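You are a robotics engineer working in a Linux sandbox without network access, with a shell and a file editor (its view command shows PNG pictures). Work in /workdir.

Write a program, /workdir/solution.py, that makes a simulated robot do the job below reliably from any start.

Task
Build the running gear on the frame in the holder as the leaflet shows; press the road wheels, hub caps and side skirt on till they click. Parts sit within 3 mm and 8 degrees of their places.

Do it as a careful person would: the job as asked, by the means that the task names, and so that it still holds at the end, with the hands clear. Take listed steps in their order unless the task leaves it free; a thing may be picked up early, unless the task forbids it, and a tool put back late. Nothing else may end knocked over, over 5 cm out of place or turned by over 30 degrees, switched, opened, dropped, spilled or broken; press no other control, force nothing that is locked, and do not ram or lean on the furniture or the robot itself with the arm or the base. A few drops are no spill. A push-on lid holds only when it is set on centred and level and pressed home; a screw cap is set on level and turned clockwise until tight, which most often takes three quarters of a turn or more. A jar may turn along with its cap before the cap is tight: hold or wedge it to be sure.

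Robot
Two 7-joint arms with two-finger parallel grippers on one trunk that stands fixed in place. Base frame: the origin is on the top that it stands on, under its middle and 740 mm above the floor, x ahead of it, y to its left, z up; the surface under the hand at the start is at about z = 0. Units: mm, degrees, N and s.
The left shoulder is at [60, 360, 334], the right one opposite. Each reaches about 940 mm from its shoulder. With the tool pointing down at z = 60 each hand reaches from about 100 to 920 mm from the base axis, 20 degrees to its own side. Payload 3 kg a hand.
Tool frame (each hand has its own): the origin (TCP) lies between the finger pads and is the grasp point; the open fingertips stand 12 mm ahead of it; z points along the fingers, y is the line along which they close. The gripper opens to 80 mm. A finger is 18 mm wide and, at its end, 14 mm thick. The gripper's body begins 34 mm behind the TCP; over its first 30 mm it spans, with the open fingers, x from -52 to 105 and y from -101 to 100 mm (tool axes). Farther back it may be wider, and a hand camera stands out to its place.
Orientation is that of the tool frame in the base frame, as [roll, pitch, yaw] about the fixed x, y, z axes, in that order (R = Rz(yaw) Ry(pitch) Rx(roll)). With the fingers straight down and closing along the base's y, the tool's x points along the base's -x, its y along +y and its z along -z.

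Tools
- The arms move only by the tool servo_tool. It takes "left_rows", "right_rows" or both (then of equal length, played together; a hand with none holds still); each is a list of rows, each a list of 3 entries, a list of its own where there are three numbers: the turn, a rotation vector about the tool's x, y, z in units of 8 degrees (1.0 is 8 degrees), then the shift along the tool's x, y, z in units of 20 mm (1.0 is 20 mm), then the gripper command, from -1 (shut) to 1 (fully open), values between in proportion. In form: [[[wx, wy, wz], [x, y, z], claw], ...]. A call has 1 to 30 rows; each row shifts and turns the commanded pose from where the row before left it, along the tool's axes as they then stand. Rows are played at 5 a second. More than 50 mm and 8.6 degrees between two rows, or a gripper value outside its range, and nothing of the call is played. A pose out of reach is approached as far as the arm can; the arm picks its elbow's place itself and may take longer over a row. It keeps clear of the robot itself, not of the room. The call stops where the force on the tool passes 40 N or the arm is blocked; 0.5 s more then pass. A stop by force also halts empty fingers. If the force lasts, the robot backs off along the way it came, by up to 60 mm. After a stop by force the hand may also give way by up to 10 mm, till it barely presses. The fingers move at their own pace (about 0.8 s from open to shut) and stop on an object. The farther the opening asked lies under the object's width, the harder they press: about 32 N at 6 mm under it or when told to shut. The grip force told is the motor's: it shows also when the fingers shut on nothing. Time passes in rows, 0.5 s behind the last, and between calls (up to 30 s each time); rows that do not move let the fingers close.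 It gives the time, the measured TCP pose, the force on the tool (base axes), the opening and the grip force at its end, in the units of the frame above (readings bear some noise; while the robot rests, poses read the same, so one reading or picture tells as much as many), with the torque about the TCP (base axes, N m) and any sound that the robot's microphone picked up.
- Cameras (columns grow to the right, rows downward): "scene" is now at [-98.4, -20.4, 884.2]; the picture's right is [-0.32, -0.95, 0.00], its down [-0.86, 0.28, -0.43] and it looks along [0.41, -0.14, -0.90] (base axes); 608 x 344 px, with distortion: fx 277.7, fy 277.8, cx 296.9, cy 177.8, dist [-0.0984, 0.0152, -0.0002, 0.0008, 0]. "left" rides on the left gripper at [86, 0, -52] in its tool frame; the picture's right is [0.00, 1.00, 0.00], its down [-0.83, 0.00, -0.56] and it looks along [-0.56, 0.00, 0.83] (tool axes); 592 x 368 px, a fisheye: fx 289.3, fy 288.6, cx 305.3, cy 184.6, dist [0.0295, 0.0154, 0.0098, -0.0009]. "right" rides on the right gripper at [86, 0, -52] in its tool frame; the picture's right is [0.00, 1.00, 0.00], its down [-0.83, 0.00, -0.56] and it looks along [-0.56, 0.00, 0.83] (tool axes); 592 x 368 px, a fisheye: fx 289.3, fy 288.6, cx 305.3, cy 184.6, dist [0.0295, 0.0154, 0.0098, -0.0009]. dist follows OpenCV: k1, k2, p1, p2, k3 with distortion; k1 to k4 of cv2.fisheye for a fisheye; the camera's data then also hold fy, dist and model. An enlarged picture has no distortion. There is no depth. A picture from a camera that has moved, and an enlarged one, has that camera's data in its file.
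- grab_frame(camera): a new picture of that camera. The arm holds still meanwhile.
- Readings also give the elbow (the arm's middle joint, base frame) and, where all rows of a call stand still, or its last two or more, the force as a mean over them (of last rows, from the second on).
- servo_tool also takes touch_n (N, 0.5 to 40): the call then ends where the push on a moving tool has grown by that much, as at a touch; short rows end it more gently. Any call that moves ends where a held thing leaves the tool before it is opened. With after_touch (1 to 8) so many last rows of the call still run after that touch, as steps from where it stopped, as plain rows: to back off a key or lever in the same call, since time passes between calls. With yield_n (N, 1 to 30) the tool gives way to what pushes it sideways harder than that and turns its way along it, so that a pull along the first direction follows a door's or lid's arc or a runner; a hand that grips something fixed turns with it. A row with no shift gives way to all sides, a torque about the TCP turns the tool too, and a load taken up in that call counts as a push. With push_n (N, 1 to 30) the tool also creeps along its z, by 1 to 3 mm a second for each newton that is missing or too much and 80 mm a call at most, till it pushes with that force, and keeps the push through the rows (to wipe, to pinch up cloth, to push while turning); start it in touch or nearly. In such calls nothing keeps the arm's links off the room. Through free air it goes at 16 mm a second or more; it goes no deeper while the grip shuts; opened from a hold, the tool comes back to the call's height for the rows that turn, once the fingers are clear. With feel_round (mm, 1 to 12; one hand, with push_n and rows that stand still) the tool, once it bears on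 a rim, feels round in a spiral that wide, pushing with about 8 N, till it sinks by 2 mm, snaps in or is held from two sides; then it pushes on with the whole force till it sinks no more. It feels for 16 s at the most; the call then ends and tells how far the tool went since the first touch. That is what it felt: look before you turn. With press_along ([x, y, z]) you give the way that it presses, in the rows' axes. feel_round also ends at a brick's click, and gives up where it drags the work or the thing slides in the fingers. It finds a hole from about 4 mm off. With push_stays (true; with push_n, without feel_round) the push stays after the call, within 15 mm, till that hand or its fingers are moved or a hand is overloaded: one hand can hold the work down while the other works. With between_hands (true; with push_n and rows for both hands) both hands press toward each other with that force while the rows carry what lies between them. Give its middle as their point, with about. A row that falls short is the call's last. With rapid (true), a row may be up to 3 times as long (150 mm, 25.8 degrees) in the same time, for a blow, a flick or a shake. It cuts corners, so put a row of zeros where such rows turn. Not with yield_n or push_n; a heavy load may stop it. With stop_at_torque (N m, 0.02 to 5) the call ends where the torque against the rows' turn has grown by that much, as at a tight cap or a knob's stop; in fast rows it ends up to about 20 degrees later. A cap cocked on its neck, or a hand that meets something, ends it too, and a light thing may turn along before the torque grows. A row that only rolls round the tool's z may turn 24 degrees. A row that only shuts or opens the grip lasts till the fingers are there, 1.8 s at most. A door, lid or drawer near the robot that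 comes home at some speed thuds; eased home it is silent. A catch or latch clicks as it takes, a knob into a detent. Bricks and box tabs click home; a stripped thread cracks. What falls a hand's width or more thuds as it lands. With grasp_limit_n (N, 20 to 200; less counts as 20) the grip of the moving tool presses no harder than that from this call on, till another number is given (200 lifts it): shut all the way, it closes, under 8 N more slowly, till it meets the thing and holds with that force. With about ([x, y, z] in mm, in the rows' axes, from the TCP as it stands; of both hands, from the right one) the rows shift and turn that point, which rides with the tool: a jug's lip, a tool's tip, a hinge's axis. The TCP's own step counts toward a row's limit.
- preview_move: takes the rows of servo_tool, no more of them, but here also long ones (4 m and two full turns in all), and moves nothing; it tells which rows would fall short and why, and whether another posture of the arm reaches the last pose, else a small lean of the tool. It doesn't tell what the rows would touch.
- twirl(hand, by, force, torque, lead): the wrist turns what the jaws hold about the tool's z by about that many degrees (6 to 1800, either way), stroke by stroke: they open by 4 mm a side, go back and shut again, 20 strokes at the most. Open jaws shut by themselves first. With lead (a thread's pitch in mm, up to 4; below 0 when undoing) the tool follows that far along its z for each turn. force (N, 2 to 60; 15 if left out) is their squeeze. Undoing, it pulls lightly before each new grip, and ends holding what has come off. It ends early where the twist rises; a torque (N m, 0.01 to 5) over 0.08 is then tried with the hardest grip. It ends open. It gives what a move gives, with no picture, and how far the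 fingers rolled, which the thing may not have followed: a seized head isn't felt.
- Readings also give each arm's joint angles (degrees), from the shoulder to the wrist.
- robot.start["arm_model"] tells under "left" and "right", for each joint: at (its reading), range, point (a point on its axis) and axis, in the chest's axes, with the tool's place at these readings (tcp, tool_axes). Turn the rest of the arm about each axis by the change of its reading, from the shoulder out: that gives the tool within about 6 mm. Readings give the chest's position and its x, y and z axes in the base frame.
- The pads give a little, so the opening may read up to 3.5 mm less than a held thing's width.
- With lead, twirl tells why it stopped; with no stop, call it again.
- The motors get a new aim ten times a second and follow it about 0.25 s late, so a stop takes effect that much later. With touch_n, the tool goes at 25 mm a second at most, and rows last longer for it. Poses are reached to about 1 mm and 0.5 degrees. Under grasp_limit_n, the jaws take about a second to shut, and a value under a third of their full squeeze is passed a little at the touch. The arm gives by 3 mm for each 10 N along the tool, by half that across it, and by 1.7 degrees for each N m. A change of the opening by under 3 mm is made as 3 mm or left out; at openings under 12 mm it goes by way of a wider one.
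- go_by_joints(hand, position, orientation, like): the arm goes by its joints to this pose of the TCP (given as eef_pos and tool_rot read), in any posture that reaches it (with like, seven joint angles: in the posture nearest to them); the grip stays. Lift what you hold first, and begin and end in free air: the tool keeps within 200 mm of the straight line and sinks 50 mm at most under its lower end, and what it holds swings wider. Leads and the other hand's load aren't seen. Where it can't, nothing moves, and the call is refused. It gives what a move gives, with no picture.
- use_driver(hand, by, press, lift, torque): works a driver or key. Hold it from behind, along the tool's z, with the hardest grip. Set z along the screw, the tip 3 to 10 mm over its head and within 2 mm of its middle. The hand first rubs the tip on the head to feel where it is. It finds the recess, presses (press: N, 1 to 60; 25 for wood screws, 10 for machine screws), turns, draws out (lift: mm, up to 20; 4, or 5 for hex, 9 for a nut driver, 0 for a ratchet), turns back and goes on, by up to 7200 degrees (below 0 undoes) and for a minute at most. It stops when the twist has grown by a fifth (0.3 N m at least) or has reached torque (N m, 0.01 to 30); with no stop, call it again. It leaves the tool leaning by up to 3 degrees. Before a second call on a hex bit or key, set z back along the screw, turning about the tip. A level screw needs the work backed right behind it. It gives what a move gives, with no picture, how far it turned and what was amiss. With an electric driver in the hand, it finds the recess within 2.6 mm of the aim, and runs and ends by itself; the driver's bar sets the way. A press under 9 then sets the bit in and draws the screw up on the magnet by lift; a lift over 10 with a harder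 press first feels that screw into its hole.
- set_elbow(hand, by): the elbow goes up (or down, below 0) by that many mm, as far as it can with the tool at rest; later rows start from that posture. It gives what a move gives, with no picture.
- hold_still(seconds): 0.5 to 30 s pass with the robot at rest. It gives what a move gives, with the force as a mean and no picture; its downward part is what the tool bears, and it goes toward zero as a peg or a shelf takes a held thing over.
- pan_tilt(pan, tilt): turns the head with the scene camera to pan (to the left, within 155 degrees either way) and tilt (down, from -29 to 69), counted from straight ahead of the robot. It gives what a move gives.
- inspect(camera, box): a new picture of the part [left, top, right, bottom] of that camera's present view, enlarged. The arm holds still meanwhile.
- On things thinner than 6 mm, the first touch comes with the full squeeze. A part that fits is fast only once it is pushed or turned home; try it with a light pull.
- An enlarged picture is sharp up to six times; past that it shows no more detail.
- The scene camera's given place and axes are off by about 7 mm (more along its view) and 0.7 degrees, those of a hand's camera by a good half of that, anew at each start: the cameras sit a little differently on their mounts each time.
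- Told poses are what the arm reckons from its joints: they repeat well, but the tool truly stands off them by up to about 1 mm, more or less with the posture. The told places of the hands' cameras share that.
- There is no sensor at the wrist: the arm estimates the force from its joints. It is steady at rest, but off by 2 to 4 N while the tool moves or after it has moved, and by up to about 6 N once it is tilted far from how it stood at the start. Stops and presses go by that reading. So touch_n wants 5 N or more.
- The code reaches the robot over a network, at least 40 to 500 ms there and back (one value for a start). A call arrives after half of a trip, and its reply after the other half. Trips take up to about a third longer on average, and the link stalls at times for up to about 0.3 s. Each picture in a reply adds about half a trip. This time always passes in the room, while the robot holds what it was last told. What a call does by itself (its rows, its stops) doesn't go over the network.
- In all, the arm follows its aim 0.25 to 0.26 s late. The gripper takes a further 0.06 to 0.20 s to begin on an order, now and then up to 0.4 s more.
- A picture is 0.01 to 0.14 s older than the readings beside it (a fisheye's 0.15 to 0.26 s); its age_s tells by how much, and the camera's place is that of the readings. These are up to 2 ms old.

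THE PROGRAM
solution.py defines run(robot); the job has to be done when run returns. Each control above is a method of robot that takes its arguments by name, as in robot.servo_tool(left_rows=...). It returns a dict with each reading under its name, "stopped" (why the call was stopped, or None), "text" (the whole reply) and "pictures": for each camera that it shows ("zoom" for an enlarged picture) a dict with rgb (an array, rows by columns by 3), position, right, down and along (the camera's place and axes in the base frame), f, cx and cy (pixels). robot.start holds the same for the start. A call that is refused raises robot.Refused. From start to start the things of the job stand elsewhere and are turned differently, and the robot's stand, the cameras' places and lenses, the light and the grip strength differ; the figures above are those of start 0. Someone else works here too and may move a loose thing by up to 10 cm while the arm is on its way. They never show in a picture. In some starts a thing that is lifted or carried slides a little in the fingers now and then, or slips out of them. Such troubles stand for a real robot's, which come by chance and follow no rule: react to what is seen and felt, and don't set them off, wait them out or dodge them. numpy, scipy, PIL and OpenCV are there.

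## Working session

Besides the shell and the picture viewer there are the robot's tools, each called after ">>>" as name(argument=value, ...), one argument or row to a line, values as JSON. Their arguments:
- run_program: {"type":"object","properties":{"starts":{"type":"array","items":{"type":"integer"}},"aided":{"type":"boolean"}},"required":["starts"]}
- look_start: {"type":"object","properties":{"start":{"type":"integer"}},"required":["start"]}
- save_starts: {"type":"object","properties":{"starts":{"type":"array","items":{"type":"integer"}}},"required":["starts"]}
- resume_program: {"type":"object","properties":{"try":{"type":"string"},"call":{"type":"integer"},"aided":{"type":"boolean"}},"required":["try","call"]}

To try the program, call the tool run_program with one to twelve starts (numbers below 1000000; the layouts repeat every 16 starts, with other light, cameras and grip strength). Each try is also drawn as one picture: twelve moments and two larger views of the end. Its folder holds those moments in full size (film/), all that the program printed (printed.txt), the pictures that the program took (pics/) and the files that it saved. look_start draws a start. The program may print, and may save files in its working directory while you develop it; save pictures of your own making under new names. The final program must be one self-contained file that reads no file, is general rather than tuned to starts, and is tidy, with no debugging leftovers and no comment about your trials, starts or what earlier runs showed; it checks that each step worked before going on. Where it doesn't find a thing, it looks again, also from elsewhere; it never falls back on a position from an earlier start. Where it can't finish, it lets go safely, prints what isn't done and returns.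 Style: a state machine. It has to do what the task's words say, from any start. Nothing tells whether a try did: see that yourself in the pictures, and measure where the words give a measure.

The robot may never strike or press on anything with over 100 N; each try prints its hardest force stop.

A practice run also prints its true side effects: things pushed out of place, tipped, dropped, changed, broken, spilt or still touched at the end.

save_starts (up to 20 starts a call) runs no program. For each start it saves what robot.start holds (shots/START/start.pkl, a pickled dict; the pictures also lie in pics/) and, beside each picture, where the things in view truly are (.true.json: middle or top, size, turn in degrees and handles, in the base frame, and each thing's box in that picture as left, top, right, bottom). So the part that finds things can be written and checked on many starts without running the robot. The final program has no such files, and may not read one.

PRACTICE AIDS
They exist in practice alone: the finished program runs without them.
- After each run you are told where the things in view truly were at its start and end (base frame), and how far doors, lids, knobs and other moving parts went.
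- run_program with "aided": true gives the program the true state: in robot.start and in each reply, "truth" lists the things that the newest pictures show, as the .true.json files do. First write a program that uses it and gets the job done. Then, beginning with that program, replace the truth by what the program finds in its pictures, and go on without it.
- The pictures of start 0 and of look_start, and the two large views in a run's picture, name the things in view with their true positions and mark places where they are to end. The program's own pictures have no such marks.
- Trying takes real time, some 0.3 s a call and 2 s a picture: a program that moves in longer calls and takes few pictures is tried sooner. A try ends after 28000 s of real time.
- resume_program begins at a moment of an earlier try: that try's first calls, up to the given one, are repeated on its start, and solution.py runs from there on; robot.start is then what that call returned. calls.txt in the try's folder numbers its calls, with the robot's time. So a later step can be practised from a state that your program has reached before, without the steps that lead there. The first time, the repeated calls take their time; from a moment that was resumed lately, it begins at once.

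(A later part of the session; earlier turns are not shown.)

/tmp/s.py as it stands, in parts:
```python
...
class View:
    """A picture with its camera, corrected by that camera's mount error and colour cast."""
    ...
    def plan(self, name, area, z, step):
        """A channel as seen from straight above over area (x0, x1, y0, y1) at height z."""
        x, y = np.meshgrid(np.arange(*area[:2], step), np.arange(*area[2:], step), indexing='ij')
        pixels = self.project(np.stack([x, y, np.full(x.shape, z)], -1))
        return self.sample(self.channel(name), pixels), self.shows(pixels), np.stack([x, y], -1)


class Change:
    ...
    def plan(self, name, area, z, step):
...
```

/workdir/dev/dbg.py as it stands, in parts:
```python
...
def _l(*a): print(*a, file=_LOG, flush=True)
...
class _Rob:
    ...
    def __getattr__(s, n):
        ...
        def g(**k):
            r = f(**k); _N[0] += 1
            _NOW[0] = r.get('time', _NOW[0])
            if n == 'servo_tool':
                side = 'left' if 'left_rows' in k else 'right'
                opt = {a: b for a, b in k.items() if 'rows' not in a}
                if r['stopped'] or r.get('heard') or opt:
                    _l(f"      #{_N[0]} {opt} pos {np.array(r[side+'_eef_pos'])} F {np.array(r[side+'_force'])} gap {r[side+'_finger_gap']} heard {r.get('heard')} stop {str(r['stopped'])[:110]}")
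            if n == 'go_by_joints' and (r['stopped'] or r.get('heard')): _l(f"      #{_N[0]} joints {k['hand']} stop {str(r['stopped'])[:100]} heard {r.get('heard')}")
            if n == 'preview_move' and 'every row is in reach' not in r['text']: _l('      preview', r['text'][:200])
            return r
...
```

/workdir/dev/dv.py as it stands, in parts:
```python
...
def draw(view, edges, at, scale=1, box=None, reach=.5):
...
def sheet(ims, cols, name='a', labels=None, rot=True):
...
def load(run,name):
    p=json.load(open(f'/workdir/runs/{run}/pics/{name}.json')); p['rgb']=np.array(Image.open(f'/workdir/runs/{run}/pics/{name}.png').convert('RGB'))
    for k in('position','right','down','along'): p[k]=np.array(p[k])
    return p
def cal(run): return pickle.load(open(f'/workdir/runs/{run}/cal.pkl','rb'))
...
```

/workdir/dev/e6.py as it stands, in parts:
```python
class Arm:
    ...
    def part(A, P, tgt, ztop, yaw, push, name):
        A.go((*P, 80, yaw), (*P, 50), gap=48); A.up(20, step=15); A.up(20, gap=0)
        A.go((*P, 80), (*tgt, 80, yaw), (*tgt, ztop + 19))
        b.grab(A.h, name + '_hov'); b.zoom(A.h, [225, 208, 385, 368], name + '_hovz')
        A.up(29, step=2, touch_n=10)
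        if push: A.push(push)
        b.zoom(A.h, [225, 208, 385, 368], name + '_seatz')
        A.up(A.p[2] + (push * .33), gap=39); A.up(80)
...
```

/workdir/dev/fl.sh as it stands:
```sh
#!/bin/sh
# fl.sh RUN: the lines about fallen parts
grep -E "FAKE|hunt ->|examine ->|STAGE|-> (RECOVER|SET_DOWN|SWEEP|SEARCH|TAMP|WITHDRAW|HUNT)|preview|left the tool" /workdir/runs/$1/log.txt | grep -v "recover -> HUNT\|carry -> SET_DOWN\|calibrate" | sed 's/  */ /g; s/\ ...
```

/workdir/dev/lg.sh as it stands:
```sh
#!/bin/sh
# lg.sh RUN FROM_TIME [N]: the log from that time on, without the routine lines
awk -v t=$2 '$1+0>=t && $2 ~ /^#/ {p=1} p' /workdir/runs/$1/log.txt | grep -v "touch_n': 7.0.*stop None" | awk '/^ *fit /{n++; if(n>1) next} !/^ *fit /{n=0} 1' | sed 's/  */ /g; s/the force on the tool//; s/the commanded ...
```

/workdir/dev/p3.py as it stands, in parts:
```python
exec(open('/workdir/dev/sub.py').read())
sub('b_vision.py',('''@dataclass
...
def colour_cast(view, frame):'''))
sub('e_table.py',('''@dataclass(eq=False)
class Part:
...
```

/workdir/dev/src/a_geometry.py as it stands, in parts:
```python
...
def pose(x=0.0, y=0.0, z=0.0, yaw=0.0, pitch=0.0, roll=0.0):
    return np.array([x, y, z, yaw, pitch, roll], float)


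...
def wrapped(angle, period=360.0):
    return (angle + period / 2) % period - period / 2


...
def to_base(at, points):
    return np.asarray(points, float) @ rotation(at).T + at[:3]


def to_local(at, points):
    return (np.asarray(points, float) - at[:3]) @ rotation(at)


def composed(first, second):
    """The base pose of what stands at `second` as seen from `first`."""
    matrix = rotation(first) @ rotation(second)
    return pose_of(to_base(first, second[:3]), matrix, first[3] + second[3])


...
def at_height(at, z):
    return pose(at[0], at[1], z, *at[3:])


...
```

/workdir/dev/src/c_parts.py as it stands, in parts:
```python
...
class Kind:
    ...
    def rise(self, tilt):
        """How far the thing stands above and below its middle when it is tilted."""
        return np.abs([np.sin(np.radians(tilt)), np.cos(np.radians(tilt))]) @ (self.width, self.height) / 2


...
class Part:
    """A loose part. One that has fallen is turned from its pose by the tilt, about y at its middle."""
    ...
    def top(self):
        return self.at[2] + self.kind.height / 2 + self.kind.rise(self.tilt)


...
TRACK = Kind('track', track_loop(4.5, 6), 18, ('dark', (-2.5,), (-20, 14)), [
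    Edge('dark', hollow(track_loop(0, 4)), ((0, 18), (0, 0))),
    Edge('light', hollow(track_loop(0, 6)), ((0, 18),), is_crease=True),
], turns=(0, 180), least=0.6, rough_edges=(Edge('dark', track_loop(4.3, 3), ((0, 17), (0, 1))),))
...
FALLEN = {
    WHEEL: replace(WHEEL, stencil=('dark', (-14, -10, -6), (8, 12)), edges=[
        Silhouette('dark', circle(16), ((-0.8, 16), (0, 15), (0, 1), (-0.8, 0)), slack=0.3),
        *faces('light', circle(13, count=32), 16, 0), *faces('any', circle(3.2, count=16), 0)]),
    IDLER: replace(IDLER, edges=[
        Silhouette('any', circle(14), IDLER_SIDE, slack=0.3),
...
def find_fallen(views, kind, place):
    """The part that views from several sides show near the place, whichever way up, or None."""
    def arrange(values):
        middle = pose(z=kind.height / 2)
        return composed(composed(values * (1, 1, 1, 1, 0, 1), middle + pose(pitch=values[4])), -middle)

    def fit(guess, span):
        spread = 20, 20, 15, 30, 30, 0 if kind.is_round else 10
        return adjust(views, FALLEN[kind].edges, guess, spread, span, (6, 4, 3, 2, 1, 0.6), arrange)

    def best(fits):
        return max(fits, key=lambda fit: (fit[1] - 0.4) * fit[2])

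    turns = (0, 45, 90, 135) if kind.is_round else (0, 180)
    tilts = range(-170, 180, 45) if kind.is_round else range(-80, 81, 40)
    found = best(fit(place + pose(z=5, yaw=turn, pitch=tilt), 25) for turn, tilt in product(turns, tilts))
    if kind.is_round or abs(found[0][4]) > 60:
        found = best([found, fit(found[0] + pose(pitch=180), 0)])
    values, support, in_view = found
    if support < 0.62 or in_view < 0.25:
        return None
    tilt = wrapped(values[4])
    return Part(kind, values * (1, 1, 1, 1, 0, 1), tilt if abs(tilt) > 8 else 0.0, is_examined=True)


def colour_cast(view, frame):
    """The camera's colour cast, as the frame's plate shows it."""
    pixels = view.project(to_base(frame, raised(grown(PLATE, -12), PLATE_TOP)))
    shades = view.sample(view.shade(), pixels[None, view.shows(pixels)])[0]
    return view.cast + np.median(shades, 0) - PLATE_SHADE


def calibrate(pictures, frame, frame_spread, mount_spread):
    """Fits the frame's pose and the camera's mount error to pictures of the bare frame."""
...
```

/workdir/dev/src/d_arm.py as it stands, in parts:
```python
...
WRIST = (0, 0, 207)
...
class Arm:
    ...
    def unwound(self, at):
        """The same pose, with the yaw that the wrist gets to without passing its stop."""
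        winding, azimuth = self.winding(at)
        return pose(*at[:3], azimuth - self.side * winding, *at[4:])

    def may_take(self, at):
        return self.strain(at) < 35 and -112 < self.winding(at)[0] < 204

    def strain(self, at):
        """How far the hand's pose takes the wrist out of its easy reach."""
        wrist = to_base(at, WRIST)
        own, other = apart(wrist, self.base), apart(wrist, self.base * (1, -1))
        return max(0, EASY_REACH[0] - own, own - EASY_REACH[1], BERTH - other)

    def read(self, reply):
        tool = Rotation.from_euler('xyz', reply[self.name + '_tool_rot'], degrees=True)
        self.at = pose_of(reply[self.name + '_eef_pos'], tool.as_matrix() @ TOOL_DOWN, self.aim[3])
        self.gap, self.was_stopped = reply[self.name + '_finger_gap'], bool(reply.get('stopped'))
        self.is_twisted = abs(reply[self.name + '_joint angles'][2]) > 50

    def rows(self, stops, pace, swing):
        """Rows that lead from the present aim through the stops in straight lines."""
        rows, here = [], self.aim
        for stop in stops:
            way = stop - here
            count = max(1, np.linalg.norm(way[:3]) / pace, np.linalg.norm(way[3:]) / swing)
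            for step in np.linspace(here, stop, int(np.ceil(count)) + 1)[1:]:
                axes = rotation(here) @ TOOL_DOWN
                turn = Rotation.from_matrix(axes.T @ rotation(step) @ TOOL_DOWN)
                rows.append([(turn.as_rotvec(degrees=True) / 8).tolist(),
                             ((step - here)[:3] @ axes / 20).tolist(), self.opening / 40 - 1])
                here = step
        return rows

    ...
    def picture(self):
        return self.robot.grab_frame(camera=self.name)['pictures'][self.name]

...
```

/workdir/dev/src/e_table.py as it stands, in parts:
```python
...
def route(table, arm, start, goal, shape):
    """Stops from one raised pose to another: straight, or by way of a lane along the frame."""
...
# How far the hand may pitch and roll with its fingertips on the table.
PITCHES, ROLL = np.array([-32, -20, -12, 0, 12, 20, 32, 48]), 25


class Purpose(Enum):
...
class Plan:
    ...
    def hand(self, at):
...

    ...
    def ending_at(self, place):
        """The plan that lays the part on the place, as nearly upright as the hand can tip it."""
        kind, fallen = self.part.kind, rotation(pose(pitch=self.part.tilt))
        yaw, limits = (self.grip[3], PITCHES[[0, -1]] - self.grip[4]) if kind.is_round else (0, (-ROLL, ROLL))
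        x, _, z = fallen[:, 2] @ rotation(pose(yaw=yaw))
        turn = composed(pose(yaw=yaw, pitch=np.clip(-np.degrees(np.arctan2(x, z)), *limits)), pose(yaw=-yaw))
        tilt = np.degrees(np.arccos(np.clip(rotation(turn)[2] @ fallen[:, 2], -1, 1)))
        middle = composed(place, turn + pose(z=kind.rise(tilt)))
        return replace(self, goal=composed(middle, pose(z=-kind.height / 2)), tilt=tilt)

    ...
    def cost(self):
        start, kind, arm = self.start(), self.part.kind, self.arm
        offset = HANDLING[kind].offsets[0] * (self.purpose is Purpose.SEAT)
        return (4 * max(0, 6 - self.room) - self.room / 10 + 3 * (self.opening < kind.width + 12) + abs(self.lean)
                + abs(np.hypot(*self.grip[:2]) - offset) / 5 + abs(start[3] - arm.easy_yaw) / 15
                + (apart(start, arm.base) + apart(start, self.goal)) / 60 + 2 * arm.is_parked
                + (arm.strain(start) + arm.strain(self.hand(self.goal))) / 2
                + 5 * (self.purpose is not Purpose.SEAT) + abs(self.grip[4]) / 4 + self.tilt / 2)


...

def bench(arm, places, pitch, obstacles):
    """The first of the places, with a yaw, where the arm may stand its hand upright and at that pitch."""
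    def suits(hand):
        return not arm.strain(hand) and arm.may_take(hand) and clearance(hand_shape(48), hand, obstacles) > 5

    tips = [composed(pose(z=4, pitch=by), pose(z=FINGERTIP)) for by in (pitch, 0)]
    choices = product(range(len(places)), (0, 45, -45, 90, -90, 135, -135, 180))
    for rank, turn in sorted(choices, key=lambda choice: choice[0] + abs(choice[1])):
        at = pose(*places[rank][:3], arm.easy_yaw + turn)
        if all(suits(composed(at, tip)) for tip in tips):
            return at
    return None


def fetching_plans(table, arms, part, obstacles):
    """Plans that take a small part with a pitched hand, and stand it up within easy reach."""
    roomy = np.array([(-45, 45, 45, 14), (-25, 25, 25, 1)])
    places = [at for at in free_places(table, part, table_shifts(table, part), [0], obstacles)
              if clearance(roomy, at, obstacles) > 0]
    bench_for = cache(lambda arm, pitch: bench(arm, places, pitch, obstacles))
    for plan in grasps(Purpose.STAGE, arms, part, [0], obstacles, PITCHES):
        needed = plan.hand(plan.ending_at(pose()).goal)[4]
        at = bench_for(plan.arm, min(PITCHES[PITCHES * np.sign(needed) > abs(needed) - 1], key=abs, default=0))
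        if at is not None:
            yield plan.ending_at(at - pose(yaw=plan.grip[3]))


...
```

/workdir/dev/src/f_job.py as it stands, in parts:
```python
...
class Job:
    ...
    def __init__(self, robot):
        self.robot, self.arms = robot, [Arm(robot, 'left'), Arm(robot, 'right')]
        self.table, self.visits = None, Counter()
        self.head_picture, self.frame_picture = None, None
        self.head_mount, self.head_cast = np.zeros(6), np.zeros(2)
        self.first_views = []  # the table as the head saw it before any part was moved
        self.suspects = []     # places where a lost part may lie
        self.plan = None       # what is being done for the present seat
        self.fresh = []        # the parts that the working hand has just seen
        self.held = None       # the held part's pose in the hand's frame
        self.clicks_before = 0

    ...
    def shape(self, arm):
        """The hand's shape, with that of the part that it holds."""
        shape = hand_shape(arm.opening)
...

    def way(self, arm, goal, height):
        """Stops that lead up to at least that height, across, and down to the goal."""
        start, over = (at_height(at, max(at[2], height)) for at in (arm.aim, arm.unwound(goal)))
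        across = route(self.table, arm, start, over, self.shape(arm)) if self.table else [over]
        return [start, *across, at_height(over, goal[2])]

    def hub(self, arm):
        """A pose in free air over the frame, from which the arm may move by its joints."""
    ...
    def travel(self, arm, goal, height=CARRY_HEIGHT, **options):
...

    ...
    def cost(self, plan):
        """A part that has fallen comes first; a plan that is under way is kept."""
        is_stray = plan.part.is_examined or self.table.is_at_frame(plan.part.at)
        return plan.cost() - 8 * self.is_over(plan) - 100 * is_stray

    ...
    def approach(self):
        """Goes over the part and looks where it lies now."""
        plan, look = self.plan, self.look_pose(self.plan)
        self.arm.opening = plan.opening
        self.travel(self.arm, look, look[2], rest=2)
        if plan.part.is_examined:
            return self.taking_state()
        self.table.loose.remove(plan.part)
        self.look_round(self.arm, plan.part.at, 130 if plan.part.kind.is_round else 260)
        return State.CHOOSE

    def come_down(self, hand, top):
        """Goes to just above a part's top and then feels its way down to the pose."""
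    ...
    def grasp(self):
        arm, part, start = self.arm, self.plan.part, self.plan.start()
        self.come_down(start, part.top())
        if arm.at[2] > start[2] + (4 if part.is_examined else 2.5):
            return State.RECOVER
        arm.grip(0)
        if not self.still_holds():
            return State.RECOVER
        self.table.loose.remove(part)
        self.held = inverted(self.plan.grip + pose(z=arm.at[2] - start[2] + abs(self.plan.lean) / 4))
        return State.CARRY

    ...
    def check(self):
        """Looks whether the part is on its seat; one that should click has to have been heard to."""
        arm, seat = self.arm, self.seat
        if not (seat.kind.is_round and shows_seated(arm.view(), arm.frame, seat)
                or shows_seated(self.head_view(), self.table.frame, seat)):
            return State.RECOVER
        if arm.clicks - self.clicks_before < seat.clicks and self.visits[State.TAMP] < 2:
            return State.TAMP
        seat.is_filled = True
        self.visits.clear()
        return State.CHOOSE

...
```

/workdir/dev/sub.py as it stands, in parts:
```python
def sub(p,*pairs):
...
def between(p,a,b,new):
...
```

```bash
cd /workdir; dev/lg.sh 029_start48 594 8; echo; dev/lg.sh 029_start53 405 10; echo; dev/lg.sh 029_start53 790 6; for s in 49 51; do echo == $s; dev/fl.sh 029_start$s 170 | grep -v "hunt ->"; done; grep -n "^47[1-9]\|^48[0-3]" runs/029_start53/calls.txt | cut -c1-100 | head -14; ls runs/029_start53/pics | grep png | tail -45 | tr '\n' ' '
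```

```text
 594.2 #329-335 examine -> CHOOSE sprocket [ 449.9 -609.3 -0.2 6.5 -0. 0. ] tilt -172
 594.2 #335-336 choose -> APPROACH sprocket STAGE right part [ 449.9 -609.3 -0.2 6.5] start [ 443.6 -610. 15. 6.5 -32. 0. ] open 44 room 9.0 end [ 454.2 -603.6 23.8 90. 48. 0. ] tilt -172>92
 612.7 #336-338 approach -> GRASP 
 613.6 #338-339 grasp -> RECOVER at [ 430. -230.8 102.8 6.6 -31.3 -0.3] gap 43.5 tw 0
 616.3 #339-341 recover -> HUNT 
 622.3 #341-346 hunt -> EXAMINE [ 449.5 -608.6 2. 0. ] [ 353.8 -190.7 13. 0. ] [353.8 -29.2 13. 0. ] [ 449.9 -609.3 -0.2 6.5]
 634.3 #346-352 examine -> CHOOSE sprocket [ 450.8 -610.1 0.3 73.1 -0. 0. ] tilt -175
 634.3 #352-353 choose -> APPROACH sprocket STAGE right part [ 450.8 -610.1 0.3 73.1] start [ 450.8 -610.1 13.5 88.1 0. 0. ] open 44 room 30.0 end [ 454.2 -605.7 21.5 90. 48. -0. ] tilt -175>127

 405.2 #262-268 examine -> CHOOSE sprocket [ 498.1 -193.8 8.7 125.7 -0. 0. ] tilt -89
 405.2 #268-269 choose -> APPROACH sprocket STAGE right part [ 498.1 -193.8 8.7 125.7] start [ 498.1 -193.8 22.2 -24.3 0. 0. ] open 44 room 6.2 end [ 554.6 -287.5 22.8 90. -32. 0. ] tilt -89>62
 421.3 #269-270 approach -> GRASP 
 427.1 #270-274 grasp -> CARRY at [ 498.4 -194.1 23.2 -24.3 0. 0.3] gap 29.8 tw 0 part-seat [118.5 -45.8 -6.3]
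 #275 {} pos [ 545.7 -270. 102.2] F [ 0.3 -2.1 -3.4] gap 29.0 heard None stop row 17 (right hand): the arm was blocked (forearm on something outside); 
 431.5 #274-275 carry -> SET_DOWN at [ 545.7 -270. 102.2 73.5 -26.5 -0.3] gap 29.0 tw 1 part-seat [ 167.7 -115.6 74.2]
 #276 {} pos [ 545.6 -269.2 102.6] F [-0.6 -2.3 -3.7] gap 29.0 heard None stop row 3 (right hand): the arm was blocked (forearm on something outside); 
 #277 {'touch_n': 6} pos [ 546.1 -269.8 22.5] F [ 0.8 -1.5 -2.1] gap 29.0 heard None stop row 29 (right hand):  changed by as much as was asked; 
 443.0 #275-281 set_down -> HUNT at [ 545.6 -270. 74.9 74.2 -26.4 -0.4] gap 36.0 tw 1
 #282 {} pos [ 463.4 -264.5 142.2] F [-0.1 -0.1 -1.5] gap 36.0 heard None stop row 6 (right hand): the arm was blocked; 

 793.8 #504-509 search -> SWEEP side[463.8 -2.1 2. 5.6]
 855.2 #509-531 sweep -> CHOOSE trac[363.6 -9.7 13. 4.3]
 855.2 #531-531 choose -> SEARCH track SEAT left part [231.8 -30.7 2. 13.6] start [218.6 23.7 16.5 -76.4 0. 0. ] open 69 room 29.5 end [373.6 46.4 28.5 -90. 0. 0. ] tilt 0>0
 861.8 #531-536 search -> SWEEP side[463.9 -2.3 2. 5.5]
 923.8 #536-558 sweep -> CHOOSE trac[363.8 -9.7 13. 4.3]
 923.8 #558-558 choose -> SEARCH track SEAT left part [231.8 -30.7 2. 13.6] start [218.6 23.7 16.5 -76.4 0. 0. ] open 69 room 29.5 end [373.6 46.4 28.5 -90. 0. 0. ] tilt 0>0
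== 49
 FAKE tumble road wheel from [350 -129 75 90 0 0 ]
 221 #142-148 examine -> CHOOSE road wheel [356 -143 13 -6 -0 0 ] tilt 0
 FAKE tumble road wheel from [322 164 75 90 0 0 ]
 290 #186-192 examine -> CHOOSE road wheel [201 198 0 53 -0 0 ] tilt 179
 300 #192-195 choose -> APPROACH road wheel 6 STAGE right part [201 198 0 53 ] start [204 201 16 53 20 0 ] open 48 room 6 end [208 239 27 180 -32 0 ] tilt 179>127
 323 #201-207 set_down -> HUNT at [209 238 75 180 -32 -0.1] gap 40 tw 1
 341 #212-218 examine -> CHOOSE road wheel [194 238 0 45 -0 0 ] tilt 179
 preview right hand would fall short: row 8, 9, 10, 11, 12, 13 (row 8: the arm would meet the robot's body; short by 0 mm and 9 degrees; another posture of the arm reache
 353 #218-222 choose -> APPROACH road wheel 6 STAGE right part [194 238 0 45.9] start [194 238 14 105 0 0 ] open 48 room 8 end [208 239 22 180 -32 0 ] tilt 179>148
 375 #228-234 set_down -> HUNT at [208 239 74 180 -32 -0 ] gap 40 tw 1
 393 #239-245 examine -> CHOOSE road wheel [203 238 0 92 0 0 ] tilt 179
 preview right hand would fall short: row 7, 8, 9 (row 7: the arm would meet the robot's body; short by 7 mm and 15 degrees; another posture of the arm reaches the last p
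 preview right hand would fall short: row 7, 8, 9, 10, 11 (row 7: the arm would meet the robot's body; short by 12 mm and 25 degrees; another posture of the arm reaches t
 404 #245-250 choose -> APPROACH road wheel 6 STAGE right part [203 238 0 92.8] start [203 238 14 107 0 0 ] open 48 room 8 end [283 264 26 180 -32 0 ] tilt 179>147
 426 #256-262 set_down -> HUNT at [283 264 74 180 -32 -0.2] gap 40 tw 1
 444 #267-273 examine -> CHOOSE road wheel [282 263 6 -12 -0 0 ] tilt 180
 460 #273-278 choose -> APPROACH road wheel 6 STAGE left part [282 263 6 -12.7] start [286 264 22 -162 -20 0 ] open 48 room 6 end [380 483 26 -90 48 -0 ] tilt 180>112
 483 #285-291 set_down -> HUNT at [379 483 74 -90 47 -0.2] gap 40 tw 0
 498 #296-302 examine -> CHOOSE road wheel [383 483 6 94 0 0 ] tilt 90
 498 #302-303 choose -> APPROACH road wheel 6 STAGE left part [383 483 6 94.2] start [382 490 22 -85 -32 0 ] open 48 room 30 end [380 483 20 -90 48 0 ] tilt 90>10
 #313 {} pos [380 485 99.6] F [0 0 0.5] gap 0 heard None stop stopped in row 11 (left hand): the held thing left the tool; the commanded pose is now the measured one
 521 #312-313 carry -> RECOVER at [380 485 99 -88 27 0.2] gap 0 tw 0
 540 #320-326 examine -> CHOOSE road wheel [377 435 0 80 0 0 ] tilt 0
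 FAKE tumble hub cap from [349 291 75 -90 0 0 ]
 684 #424-430 examine -> CHOOSE hub cap [350 292 5 121 -0 0 ] tilt 0
 808 #516-517 choose -> APPROACH side skirt STAGE right part [473 13 2 180 ] start [473 13 15 90 0 0 ] open 44 room 7 end [250 19 15 65 0 0 ] tilt 0>0
 813 #519-520 choose -> GRASP side skirt STAGE right part [472 12 2 179.7] start [472 12 15 89 0 0 ] open 40 room 7 end [250 19 15 65 0 0 ] tilt 0>0
 872 #562-563 inspect -> WITHDRAW at [399 -380 449 89 0 -0.1] gap 42 tw 0
== 51
 FAKE tumble road wheel from [371 -36 75 90 0 0 ]
 188 #120-126 examine -> CHOOSE road wheel [374 -54 20 67 0 0 ] tilt 29
 199 #126-129 choose -> APPROACH road wheel 4 STAGE right part [374 -54 20 67.3] start [374 -54 33 67 0 0 ] open 48 room 4 end [205 88 14 90 -29 0 ] tilt 29>0
 220 #135-141 set_down -> HUNT at [206 88 75 90 -28 0.1] gap 40 tw 0
 236 #146-152 examine -> CHOOSE road wheel [204 89 0 5 -0 0 ] tilt 0
 FAKE tumble road wheel from [376 -114 75 -90 0 0 ]
 345 #218-224 examine -> CHOOSE road wheel [407 -151 13 47 0 0 ] tilt 178
 345 #224-225 choose -> APPROACH road wheel 6 STAGE right part [407 -151 13 47.4] start [413 -154 29 152 -32 0 ] open 48 room 1 end [430 -302 30 90 48 0 ] tilt 178>99
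 374 #231-237 set_down -> HUNT at [430 -302 74 89 48 -0.2] gap 39 tw 0
 389 #242-248 examine -> CHOOSE road wheel [441 -304 14 91 -0 0 ] tilt -91
 389 #248-249 choose -> APPROACH road wheel 6 STAGE right part [441 -304 14 91.1] start [441 -308 29 91 -20 0 ] open 48 room 6 end [430 -304 25 90 48 0 ] tilt -91>23
 417 #255-261 set_down -> HUNT at [431 -304 75 89 47 0 ] gap 39 tw 0
 433 #266-272 examine -> CHOOSE road wheel [431 -310 5 140 0 0 ] tilt 0
 FAKE tumble hub cap from [382 219 75 -90 0 0 ]
 567 #363-369 examine -> CHOOSE hub cap [373 207 1 134 -0 0 ] tilt -179
 567 #369-370 choose -> APPROACH front hub cap STAGE left part [373 207 1 134.7] start [373 205 16 -90 12 0 ] open 31 room 6 end [455 195 20 -90 -32 0 ] tilt -179>135
 596 #380-386 set_down -> HUNT at [455 195 74 -90 -31 0.1] gap 22 tw 0
 611 #391-397 examine -> CHOOSE hub cap [457 184 1 86 -0 0 ] tilt -179
 611 #397-398 choose -> APPROACH front hub cap STAGE left part [457 184 1 86.3] start [455 180 17 -108 20 0 ] open 31 room 11 end [455 196 20 -90 -32 0 ] tilt -179>127
 639 #404-410 set_down -> HUNT at [455 196 75 -90 -31 -0.2] gap 23 tw 0
 654 #415-421 examine -> CHOOSE hub cap [458 181 1 87 -0 0 ] tilt -179
 654 #421-422 choose -> APPROACH front hub cap STAGE left part [458 181 1 87.4] start [457 177 17 -107 20 0 ] open 31 room 10 end [455 196 20 -90 -32 0 ] tilt -179>127
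 681 #428-434 set_down -> HUNT at [455 197 75 -90 -31 0.2] gap 22 tw 0
 696 #439-445 examine -> CHOOSE hub cap [456 184 1 141 0 0 ] tilt -179
 696 #445-446 choose -> APPROACH front hub cap STAGE left part [456 184 1 141.6] start [457 185 16 -128 -12 0 ] open 31 room 7 end [455 358 22 -90 48 0 ] tilt -179>120
 723 #452-458 set_down -> HUNT at [455 358 74 -89 48 0 ] gap 23 tw 0
 738 #463-469 examine -> CHOOSE hub cap [456 375 5 131 0 0 ] tilt -179
 738 #469-470 choose -> APPROACH front hub cap STAGE left part [456 375 5 131.7] start [455 366 21 -93 48 0 ] open 31 room 11 end [455 374 24 -90 -32 0 ] tilt -179>99
 766 #476-482 set_down -> HUNT at [455 374 74 -90 -31 0 ] gap 23 tw 0
 781 #487-493 examine -> CHOOSE hub cap [455 368 7 90 -0 0 ] tilt -94
 781 #493-494 choose -> APPROACH front hub cap STAGE left part [455 368 7 90.9] start [455 359 20 -89 48 0 ] open 31 room 11 end [455 372 23 -90 -32 0 ] tilt -94>14
 812 #503-509 set_down -> HUNT at [455 371 74 -90 -31 -0.1] gap 22 tw 0
 827 #514-520 examine -> CHOOSE hub cap [454 365 5 -14 0 0 ] tilt 0
 859 #536-539 choose -> APPROACH rear hub cap STAGE right part [342 -401 5 0 ] start [342 -403 21 105 -12 -0 ] open 31 room 18 end [380 -411 21 90 -12 -0 ] tilt 0>0
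 862 #541-542 choose -> GRASP rear hub cap STAGE right part [341 -400 5 0 ] start [342 -403 21 105 -12 -0 ] open 31 room 17 end [380 -411 21 90 -12 -0 ] tilt 0>0
 #587 {} pos [240 -64 83.2] F [0 0 -2.7] gap 0 heard None stop stopped in row 5 (right hand): the held thing left the tool; the commanded pose is now the measured one
 918 #586-587 carry -> RECOVER at [240 -64 83 91 -0 0 ] gap 0 tw 0
 938 #594-600 examine -> CHOOSE track [153 -9 -0 11 -0 -0 ] tilt 0
1014 #652-653 inspect -> WITHDRAW at [399 380 450 -89 0 -0.1] gap 42 tw 0
471:471 725.2 s servo_tool
472:472 726.5 s servo_tool
473:473 728.7 s go_by_joints
474:474 728.8 s inspect
475:475 728.9 s inspect
476:476 728.9 s inspect
477:477 733.5 s servo_tool
478:478 733.6 s grab_frame
479:479 736.5 s servo_tool
480:480 736.6 s grab_frame
481:481 739.6 s servo_tool
482:482 739.6 s grab_frame
483:483 746.4 s servo_tool
502_left.png 523_zoom.png 524_zoom.png 525_zoom.png 527_right.png 529_right.png 531_right.png 534_right.png 536_right.png 538_right.png 542_left.png 544_left.png 546_left.png 550_right.png 552_right.png 555_right.png 558_zoom.png 559_zoom.png 560_zoom.png 562_left.png 564_left.png 566_left.png 568_left.png 570_left.png 573_left.png 577_right.png 579_right.png 581_right.png 583_right.png 586_zoom.png 587_zoom.png 588_zoom.png 591_left.png 593_left.png 595_left.png 597_left.png 599_left.png 601_left.png 605_right.png 607_right.png 609_right.png 612_right.png 615_zoom.png 616_zoom.png 617_zoom.png 
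```

```bash
cd /workdir/dev; ls ../runs/029_start53/pics | grep png | tail -64 | head -22 | tr '\n' ' '; cat > t42.py <<'EOF'
exec(open('dv.py').read())
_adj=adjust; LAST=[]
def adjust(*a):
    r=_adj(*a); LAST.append(r); return r
def test(run,names,kind,place,show=True):
    C=cal(run); V=[View(load(run,n),*C[n.split('_')[1]][1:]) if 'zoom' not in n else None for n in names]
    LAST.clear(); p=find_fallen(V,kind,place); F=sorted(LAST,key=lambda f:-(f[1]-.4)*f[2])
    for v,s,n in F[:4]: print(v,round(s,2),round(n,2))
    v=F[0][0]; m=pose(z=kind.height/2); at=composed(composed(v*(1,1,1,1,0,1),m+pose(pitch=v[4])),-m)
    if show: sheet([draw(x,FALLEN[kind].edges,at,1.3) for x in V],2,rot=False)
    return p
if __name__=='__main__':
    run='029_start53'; L=[os.path.basename(f)[:-4] for f in sorted(glob.glob(f'/workdir/runs/{run}/pics/*.png'))]
    k=max(i for i in range(len(L)-3) if 'zoom' in L[i] and int(L[i][:3])<500 and 'zoom' not in L[i+1]); print(L[k+1:k+4])
    test(run,L[k+1:k+4],TRACK,pose(370,-10,13,0))
EOF
python3 t42.py
```

```text
404_zoom.png 405_zoom.png 408_zoom.png 410_zoom.png 412_zoom.png 429_zoom.png 430_zoom.png 431_zoom.png 433_zoom.png 435_zoom.png 437_zoom.png 448_zoom.png 456_left.png 459_left.png 466_zoom.png 475_left.png 478_left.png 486_zoom.png 499_left.png 502_left.png 523_zoom.png 524_zoom.png ['499_left', '502_left', '523_zoom']Traceback (most recent call last):
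  File "/workdir/dev/t42.py", line 15, in <module>
    test(run,L[k+1:k+4],TRACK,pose(370,-10,13,0))
    ~~~~^^^^^^^^^^^^^^^^^^^^^^^^^^^^^^^^^^^^^^^^^
  File "/workdir/dev/t42.py", line 7, in test
    LAST.clear(); p=find_fallen(V,kind,place); F=sorted(LAST,key=lambda f:-(f[1]-.4)*f[2])
                    ~~~~~~~~~~~^^^^^^^^^^^^^^
  File "/workdir/dev/src/c_parts.py", line 223, in find_fallen
    found = best(fit(place + pose(z=5, yaw=turn, pitch=tilt), 25) for turn, tilt in product(turns, tilts))
  File "/workdir/dev/src/c_parts.py", line 219, in best
    return max(fits, key=lambda fit: (fit[1] - 0.4) * fit[2])
  File "/workdir/dev/src/c_parts.py", line 223, in <genexpr>
    found = best(fit(place + pose(z=5, yaw=turn, pitch=tilt), 25) for turn, tilt in product(turns, tilts))
                 ~~~^^^^^^^^^^^^^^^^^^^^^^^^^^^^^^^^^^^^^^^^^^^^^
  File "/workdir/dev/src/c_parts.py", line 216, in fit
    return adjust(views, FALLEN[kind].edges, guess, spread, span, (6, 4, 3, 2, 1, 0.6), arrange)
  File "/workdir/dev/t42.py", line 4, in adjust
    r=_adj(*a); LAST.append(r); return r
  File "/workdir/dev/src/b_vision.py", line 228, in adjust
    start = best_shift(view, edges, at, span) if span else at
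            ~~~~~~~~~~^^^^^^^^^^^^^^^^^^^^^^^
  File "/workdir/dev/src/b_vision.py", line 210, in best_shift
    for tracing in tracings(view, edges, at):
                   ~~~~~~~~^^^^^^^^^^^^^^^^^
  File "/workdir/dev/src/b_vision.py", line 202, in tracings
    return [tracing for tracing in every if len(tracing.points)]
                                   ^^^^^
  File "/workdir/dev/src/b_vision.py", line 201, in <genexpr>
    every = (Tracing(view, edge, at) for edge in edges)
             ~~~~~~~^^^^^^^^^^^^^^^^
  File "/workdir/dev/src/b_vision.py", line 154, in __init__
    points, along, outward = edge.seen_from(to_local(at, view.origin))
                                                         ^^^^^^^^^^^
AttributeError: 'NoneType' object has no attribute 'origin'
```

View /workdir/pics/a.png

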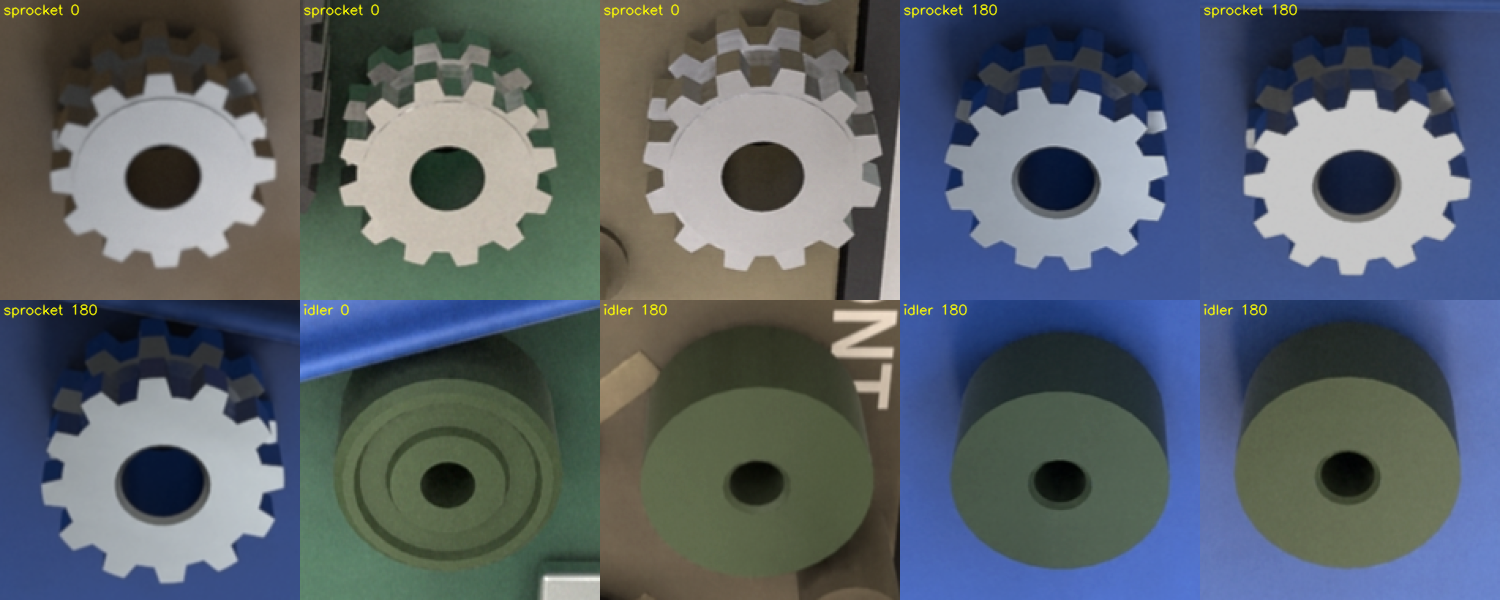

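```bash
cd /workdir/dev; cat > /tmp/q.py <<'EOF'
exec(open('t42.py').read().split("if __name__")[0])
test('029_start53',['527_right','529_right','531_right'],TRACK,pose(370,-10,13,0))
EOF
python3 /tmp/q.py
```

```text
[362.74  -5.09  18.04   2.8   -2.23   6.06] 0.5 0.81
[347.17  -7.    18.04 180.34  84.63  -2.05] 0.48 0.3
[346.48  -8.33  21.33   0.31 -84.97   1.85] 0.44 0.3
[368.39  -9.72  21.87   0.9   78.89  -3.67] 0.42 0.3
```

View /workdir/pics/a.png

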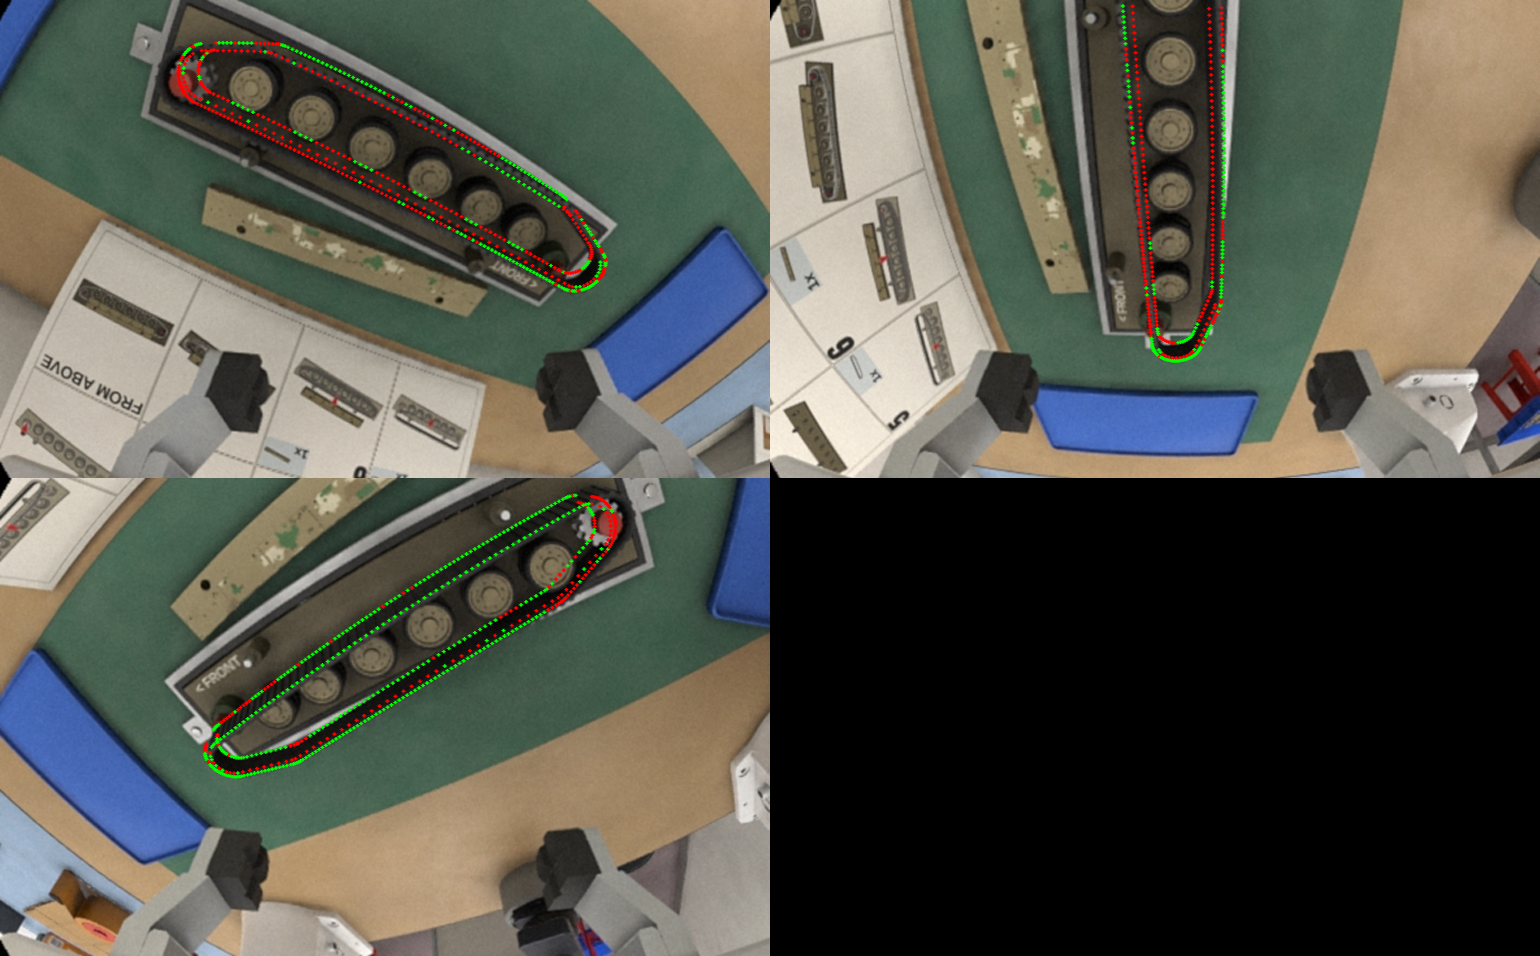

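```bash
cd /workdir/dev; cat > /tmp/p7.py <<'EOF'
exec(open('/workdir/dev/sub.py').read())
between('c_parts.py','    turns = (0, 45, 90, 135) if','def colour_cast','''    turns = (0, 45, 90, 135) if kind.is_round else (0, 180)
    tilts = range(-170, 180, 45) if kind.is_round else [0] if kind is TRACK else range(-80, 81, 40)
    heights = [5] if kind.is_round else [0, 12, 24]
    found = best(fit(place + pose(z=z, yaw=turn, pitch=tilt), 25)
                 for turn, tilt, z in product(turns, tilts, heights))
    nudges = [sign * nudge for nudge in np.diag([4, 8, 6, 2, 12, 4]) for sign in (1, -1)]
    for nudge in [] if kind.is_round else 2 * nudges:
        found = best([found, fit(found[0] + nudge, 0)])
    if kind.is_round or abs(found[0][4]) > 60:
        found = best([found, fit(found[0] + pose(pitch=180), 0)])
    values, support, in_view = found
    if support < FALLEN[kind].least - 0.1 or in_view < 0.25:
        return None
    at, tilt = values * (1, 1, 1, 1, 0, 1), wrapped(values[4])
    if abs(wrapped(tilt, 180)) < 8:
        at[3], tilt = 0 if kind.is_round else at[3], 180.0 * (abs(tilt) > 90)
    return Part(kind, at, tilt, is_examined=True)


''')
sub('d_arm.py',('''    def may_take(self, at):
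        return self.strain(at) < 35 and -112 < self.winding(at)[0] < 204
''','''    def may_take(self, at):
        """The wrist may not lean far out to the arm's own side: the elbow would follow, to the wall."""
        winding, azimuth = self.winding(at)
        outward = self.side * to_local(pose(*at[:3], azimuth), to_base(at, WRIST))[1]
        return self.strain(at) < 35 and -112 < winding < 204 and outward < 75
'''))
sub('e_table.py',('''PITCHES, ROLL = np.array([-32, -20, -12, 0, 12, 20, 32, 48]), 25
''','''PITCHES, ROLL = np.array([-32, -20, -12, 0, 12, 20, 32, 48]), 25
TIPS_BACK = 113  # a part that is let go with more tilt than this falls on its top
'''),
('''        middle = composed(place, turn + pose(z=kind.rise(tilt)))
''','''        if tilt > TIPS_BACK:
            turn, tilt = pose(), abs(self.part.tilt)
        middle = composed(place, turn + pose(z=kind.rise(tilt)))
'''),
('''def bench(arm, places, pitch, obstacles):
    """The first of the places, with a yaw, where the arm may stand its hand upright and at that pitch."""
''','''def bench(arm, places, pitches, obstacles):
    """The first of the places, with a yaw, where the arm may hold its hand upright and at these pitches."""
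'''),("for by in (pitch, 0)]","for by in {0, *pitches}]"),
("cache(lambda arm, pitch: bench(arm, places, pitch, obstacles))","cache(lambda arm, *pitches: bench(arm, places, pitches, obstacles))"),
('''        needed = plan.hand(plan.ending_at(pose()).goal)[4]
        at = bench_for(plan.arm, min(PITCHES[PITCHES * np.sign(needed) > abs(needed) - 1], key=abs, default=0))
''','''        trial = plan.ending_at(pose())
        needed = trial.hand(trial.goal)[4]
        pitch = min(PITCHES[PITCHES * np.sign(needed) > abs(needed) - 1], key=abs, default=0)
        at = bench_for(plan.arm, pitch, PITCHES[-1] if trial.tilt > TIPS_BACK else 0)
'''),
("+ self.tilt / 2)","+ min(self.tilt, 140) / 2)"))
sub('f_job.py',('''        start, over = (at_height(at, max(at[2], height)) for at in (arm.aim, arm.unwound(goal)))
        across = route(self.table, arm, start, over, self.shape(arm)) if self.table else [over]
        return [start, *across, at_height(over, goal[2])]
''','''        start, over = (at_height(at, max(at[2], height)) for at in (arm.aim, arm.unwound(goal)))
        leave, arrive = (at if arm.strain(pose(*at[:4])) else pose(*at[:4]) for at in (start, over))
        across = route(self.table, arm, leave, arrive, self.shape(arm)) if self.table else []
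        return [start, leave, *across, over, at_height(over, goal[2])]
'''),
('''        """Stops that lead up to at least that height, across, and down to the goal."""''','''        """Stops that lead up to at least that height, across with an upright hand, and down to the goal."""'''),
("        self.fresh = []        #","        self.tried = []        # the poses at which a hand has tried to take a part for this seat\n        self.fresh = []        #"),
('''        """A part that has fallen comes first; a plan that is under way is kept."""
''','''        """A fallen part comes first, a plan that is under way is kept, and a grip that failed is changed."""
        start = plan.start()
        repeats = sum(arm is plan.arm and (np.abs(start - at) < (20, 20, 20, 25, 10, 10)).all()
                      for arm, at in self.tried)
'''),("- 100 * is_stray","- 100 * is_stray + 10 * repeats"),
('''        self.travel(self.arm, look, look[2], rest=2)
        if plan.part.is_examined:
''','''        if not self.travel(self.arm, look, look[2], rest=2):
            self.tried.append((self.arm, plan.start()))
        if plan.part.is_examined:
'''),
('''        self.come_down(start, part.top())
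''','''        self.tried.append((arm, start))
        self.come_down(start, part.top())
'''),
("        self.visits.clear()\n","        self.visits, self.tried = Counter(), []\n"),
)
sub('d_arm.py',('''            count = max(1, np.linalg.norm''','''            count = max(1, np.linalg.norm'''))
sub('../dbg.py',("            if n == 'go_by_joints'","            if n == 'servo_tool' and abs(r[side + '_elbow'][1]) > 500: _l(f\"      #{_N[0]} ELBOW {side} {r[side + '_elbow']} hand {r[side + '_eef_pos']}\")\n            if n == 'go_by_joints'"))
EOF
python3 /tmp/p7.py; OMP_NUM_THREADS=1 python3 /tmp/q.py;  grep -n "def travel" -A8 src/f_job.py
```

```text
[361.2   -9.21  11.84   1.7   -0.86  10.45] 0.55 0.81
[361.2   -9.15  11.85   1.7   -0.87  10.43] 0.55 0.81
[361.2   -9.15  11.85   1.7   -0.87  10.43] 0.55 0.81
[361.19  -9.24  11.75   1.7   -0.89  10.5 ] 0.55 0.81
121:    def travel(self, arm, goal, height=CARRY_HEIGHT, **options):
122-        self.take_turn(arm)
123-        arm.is_parked = False
124-        if apart(goal, arm.aim) > 100:
125-            self.untwist(arm)
126-        return arm.go(*self.way(arm, goal, height), **options)
127-
128-    def head_zoom(self, middle, half_x, half_y):
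129-        """An enlarged picture of that part of the table from the head camera."""
```

```bash
cd /workdir/dev; cat > /tmp/q2.py <<'EOF'
exec(open('t42.py').read().split("if __name__")[0])
run='029_start53'; names=['527_right','529_right','531_right']; C=cal(run); V=[View(load(run,n),*C['right'][1:]) for n in names]
m=pose(z=9); arr=lambda v: composed(composed(v*(1,1,1,1,0,1),m+pose(pitch=v[4])),-m)
R=[]
for t in (-20,-10,0,10,20):
  for r in (0,4,8):
    R.append(adjust(V,FALLEN[TRACK].edges,pose(365,-12,27,4,t,r),(1,1,1,1,30,10),0,(6,4,3,2,1,.6),arr))
R.sort(key=lambda f:-f[1])
for v,s,n in R[:4]: print(v,round(s,2),round(n,2))
ims=[]
for x in V[:1]+V[2:]:
    y=View(dict(x.picture,rgb=(255*(x.picture['rgb']/255.)**.55).astype(np.uint8)),*C['right'][1:])
    ims+= [cv2.resize(y.picture['rgb'],None,fx=1.6,fy=1.6,interpolation=cv2.INTER_CUBIC)[:380,80:830], draw(y,FALLEN[TRACK].edges,arr(R[0][0]),1.6)[:380,80:830]]
sheet(ims,2,rot=False)
EOF
python3 /tmp/q2.py
```

```text
[364.71 -11.99  27.44   3.52 -10.55   4.38] 0.6 0.83
[364.7  -11.99  27.46   3.53 -10.59   4.41] 0.59 0.83
[364.72 -11.97  27.41   3.52 -10.56   4.34] 0.59 0.83
[364.71 -11.98  27.39   3.51 -10.54   4.36] 0.59 0.83
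```

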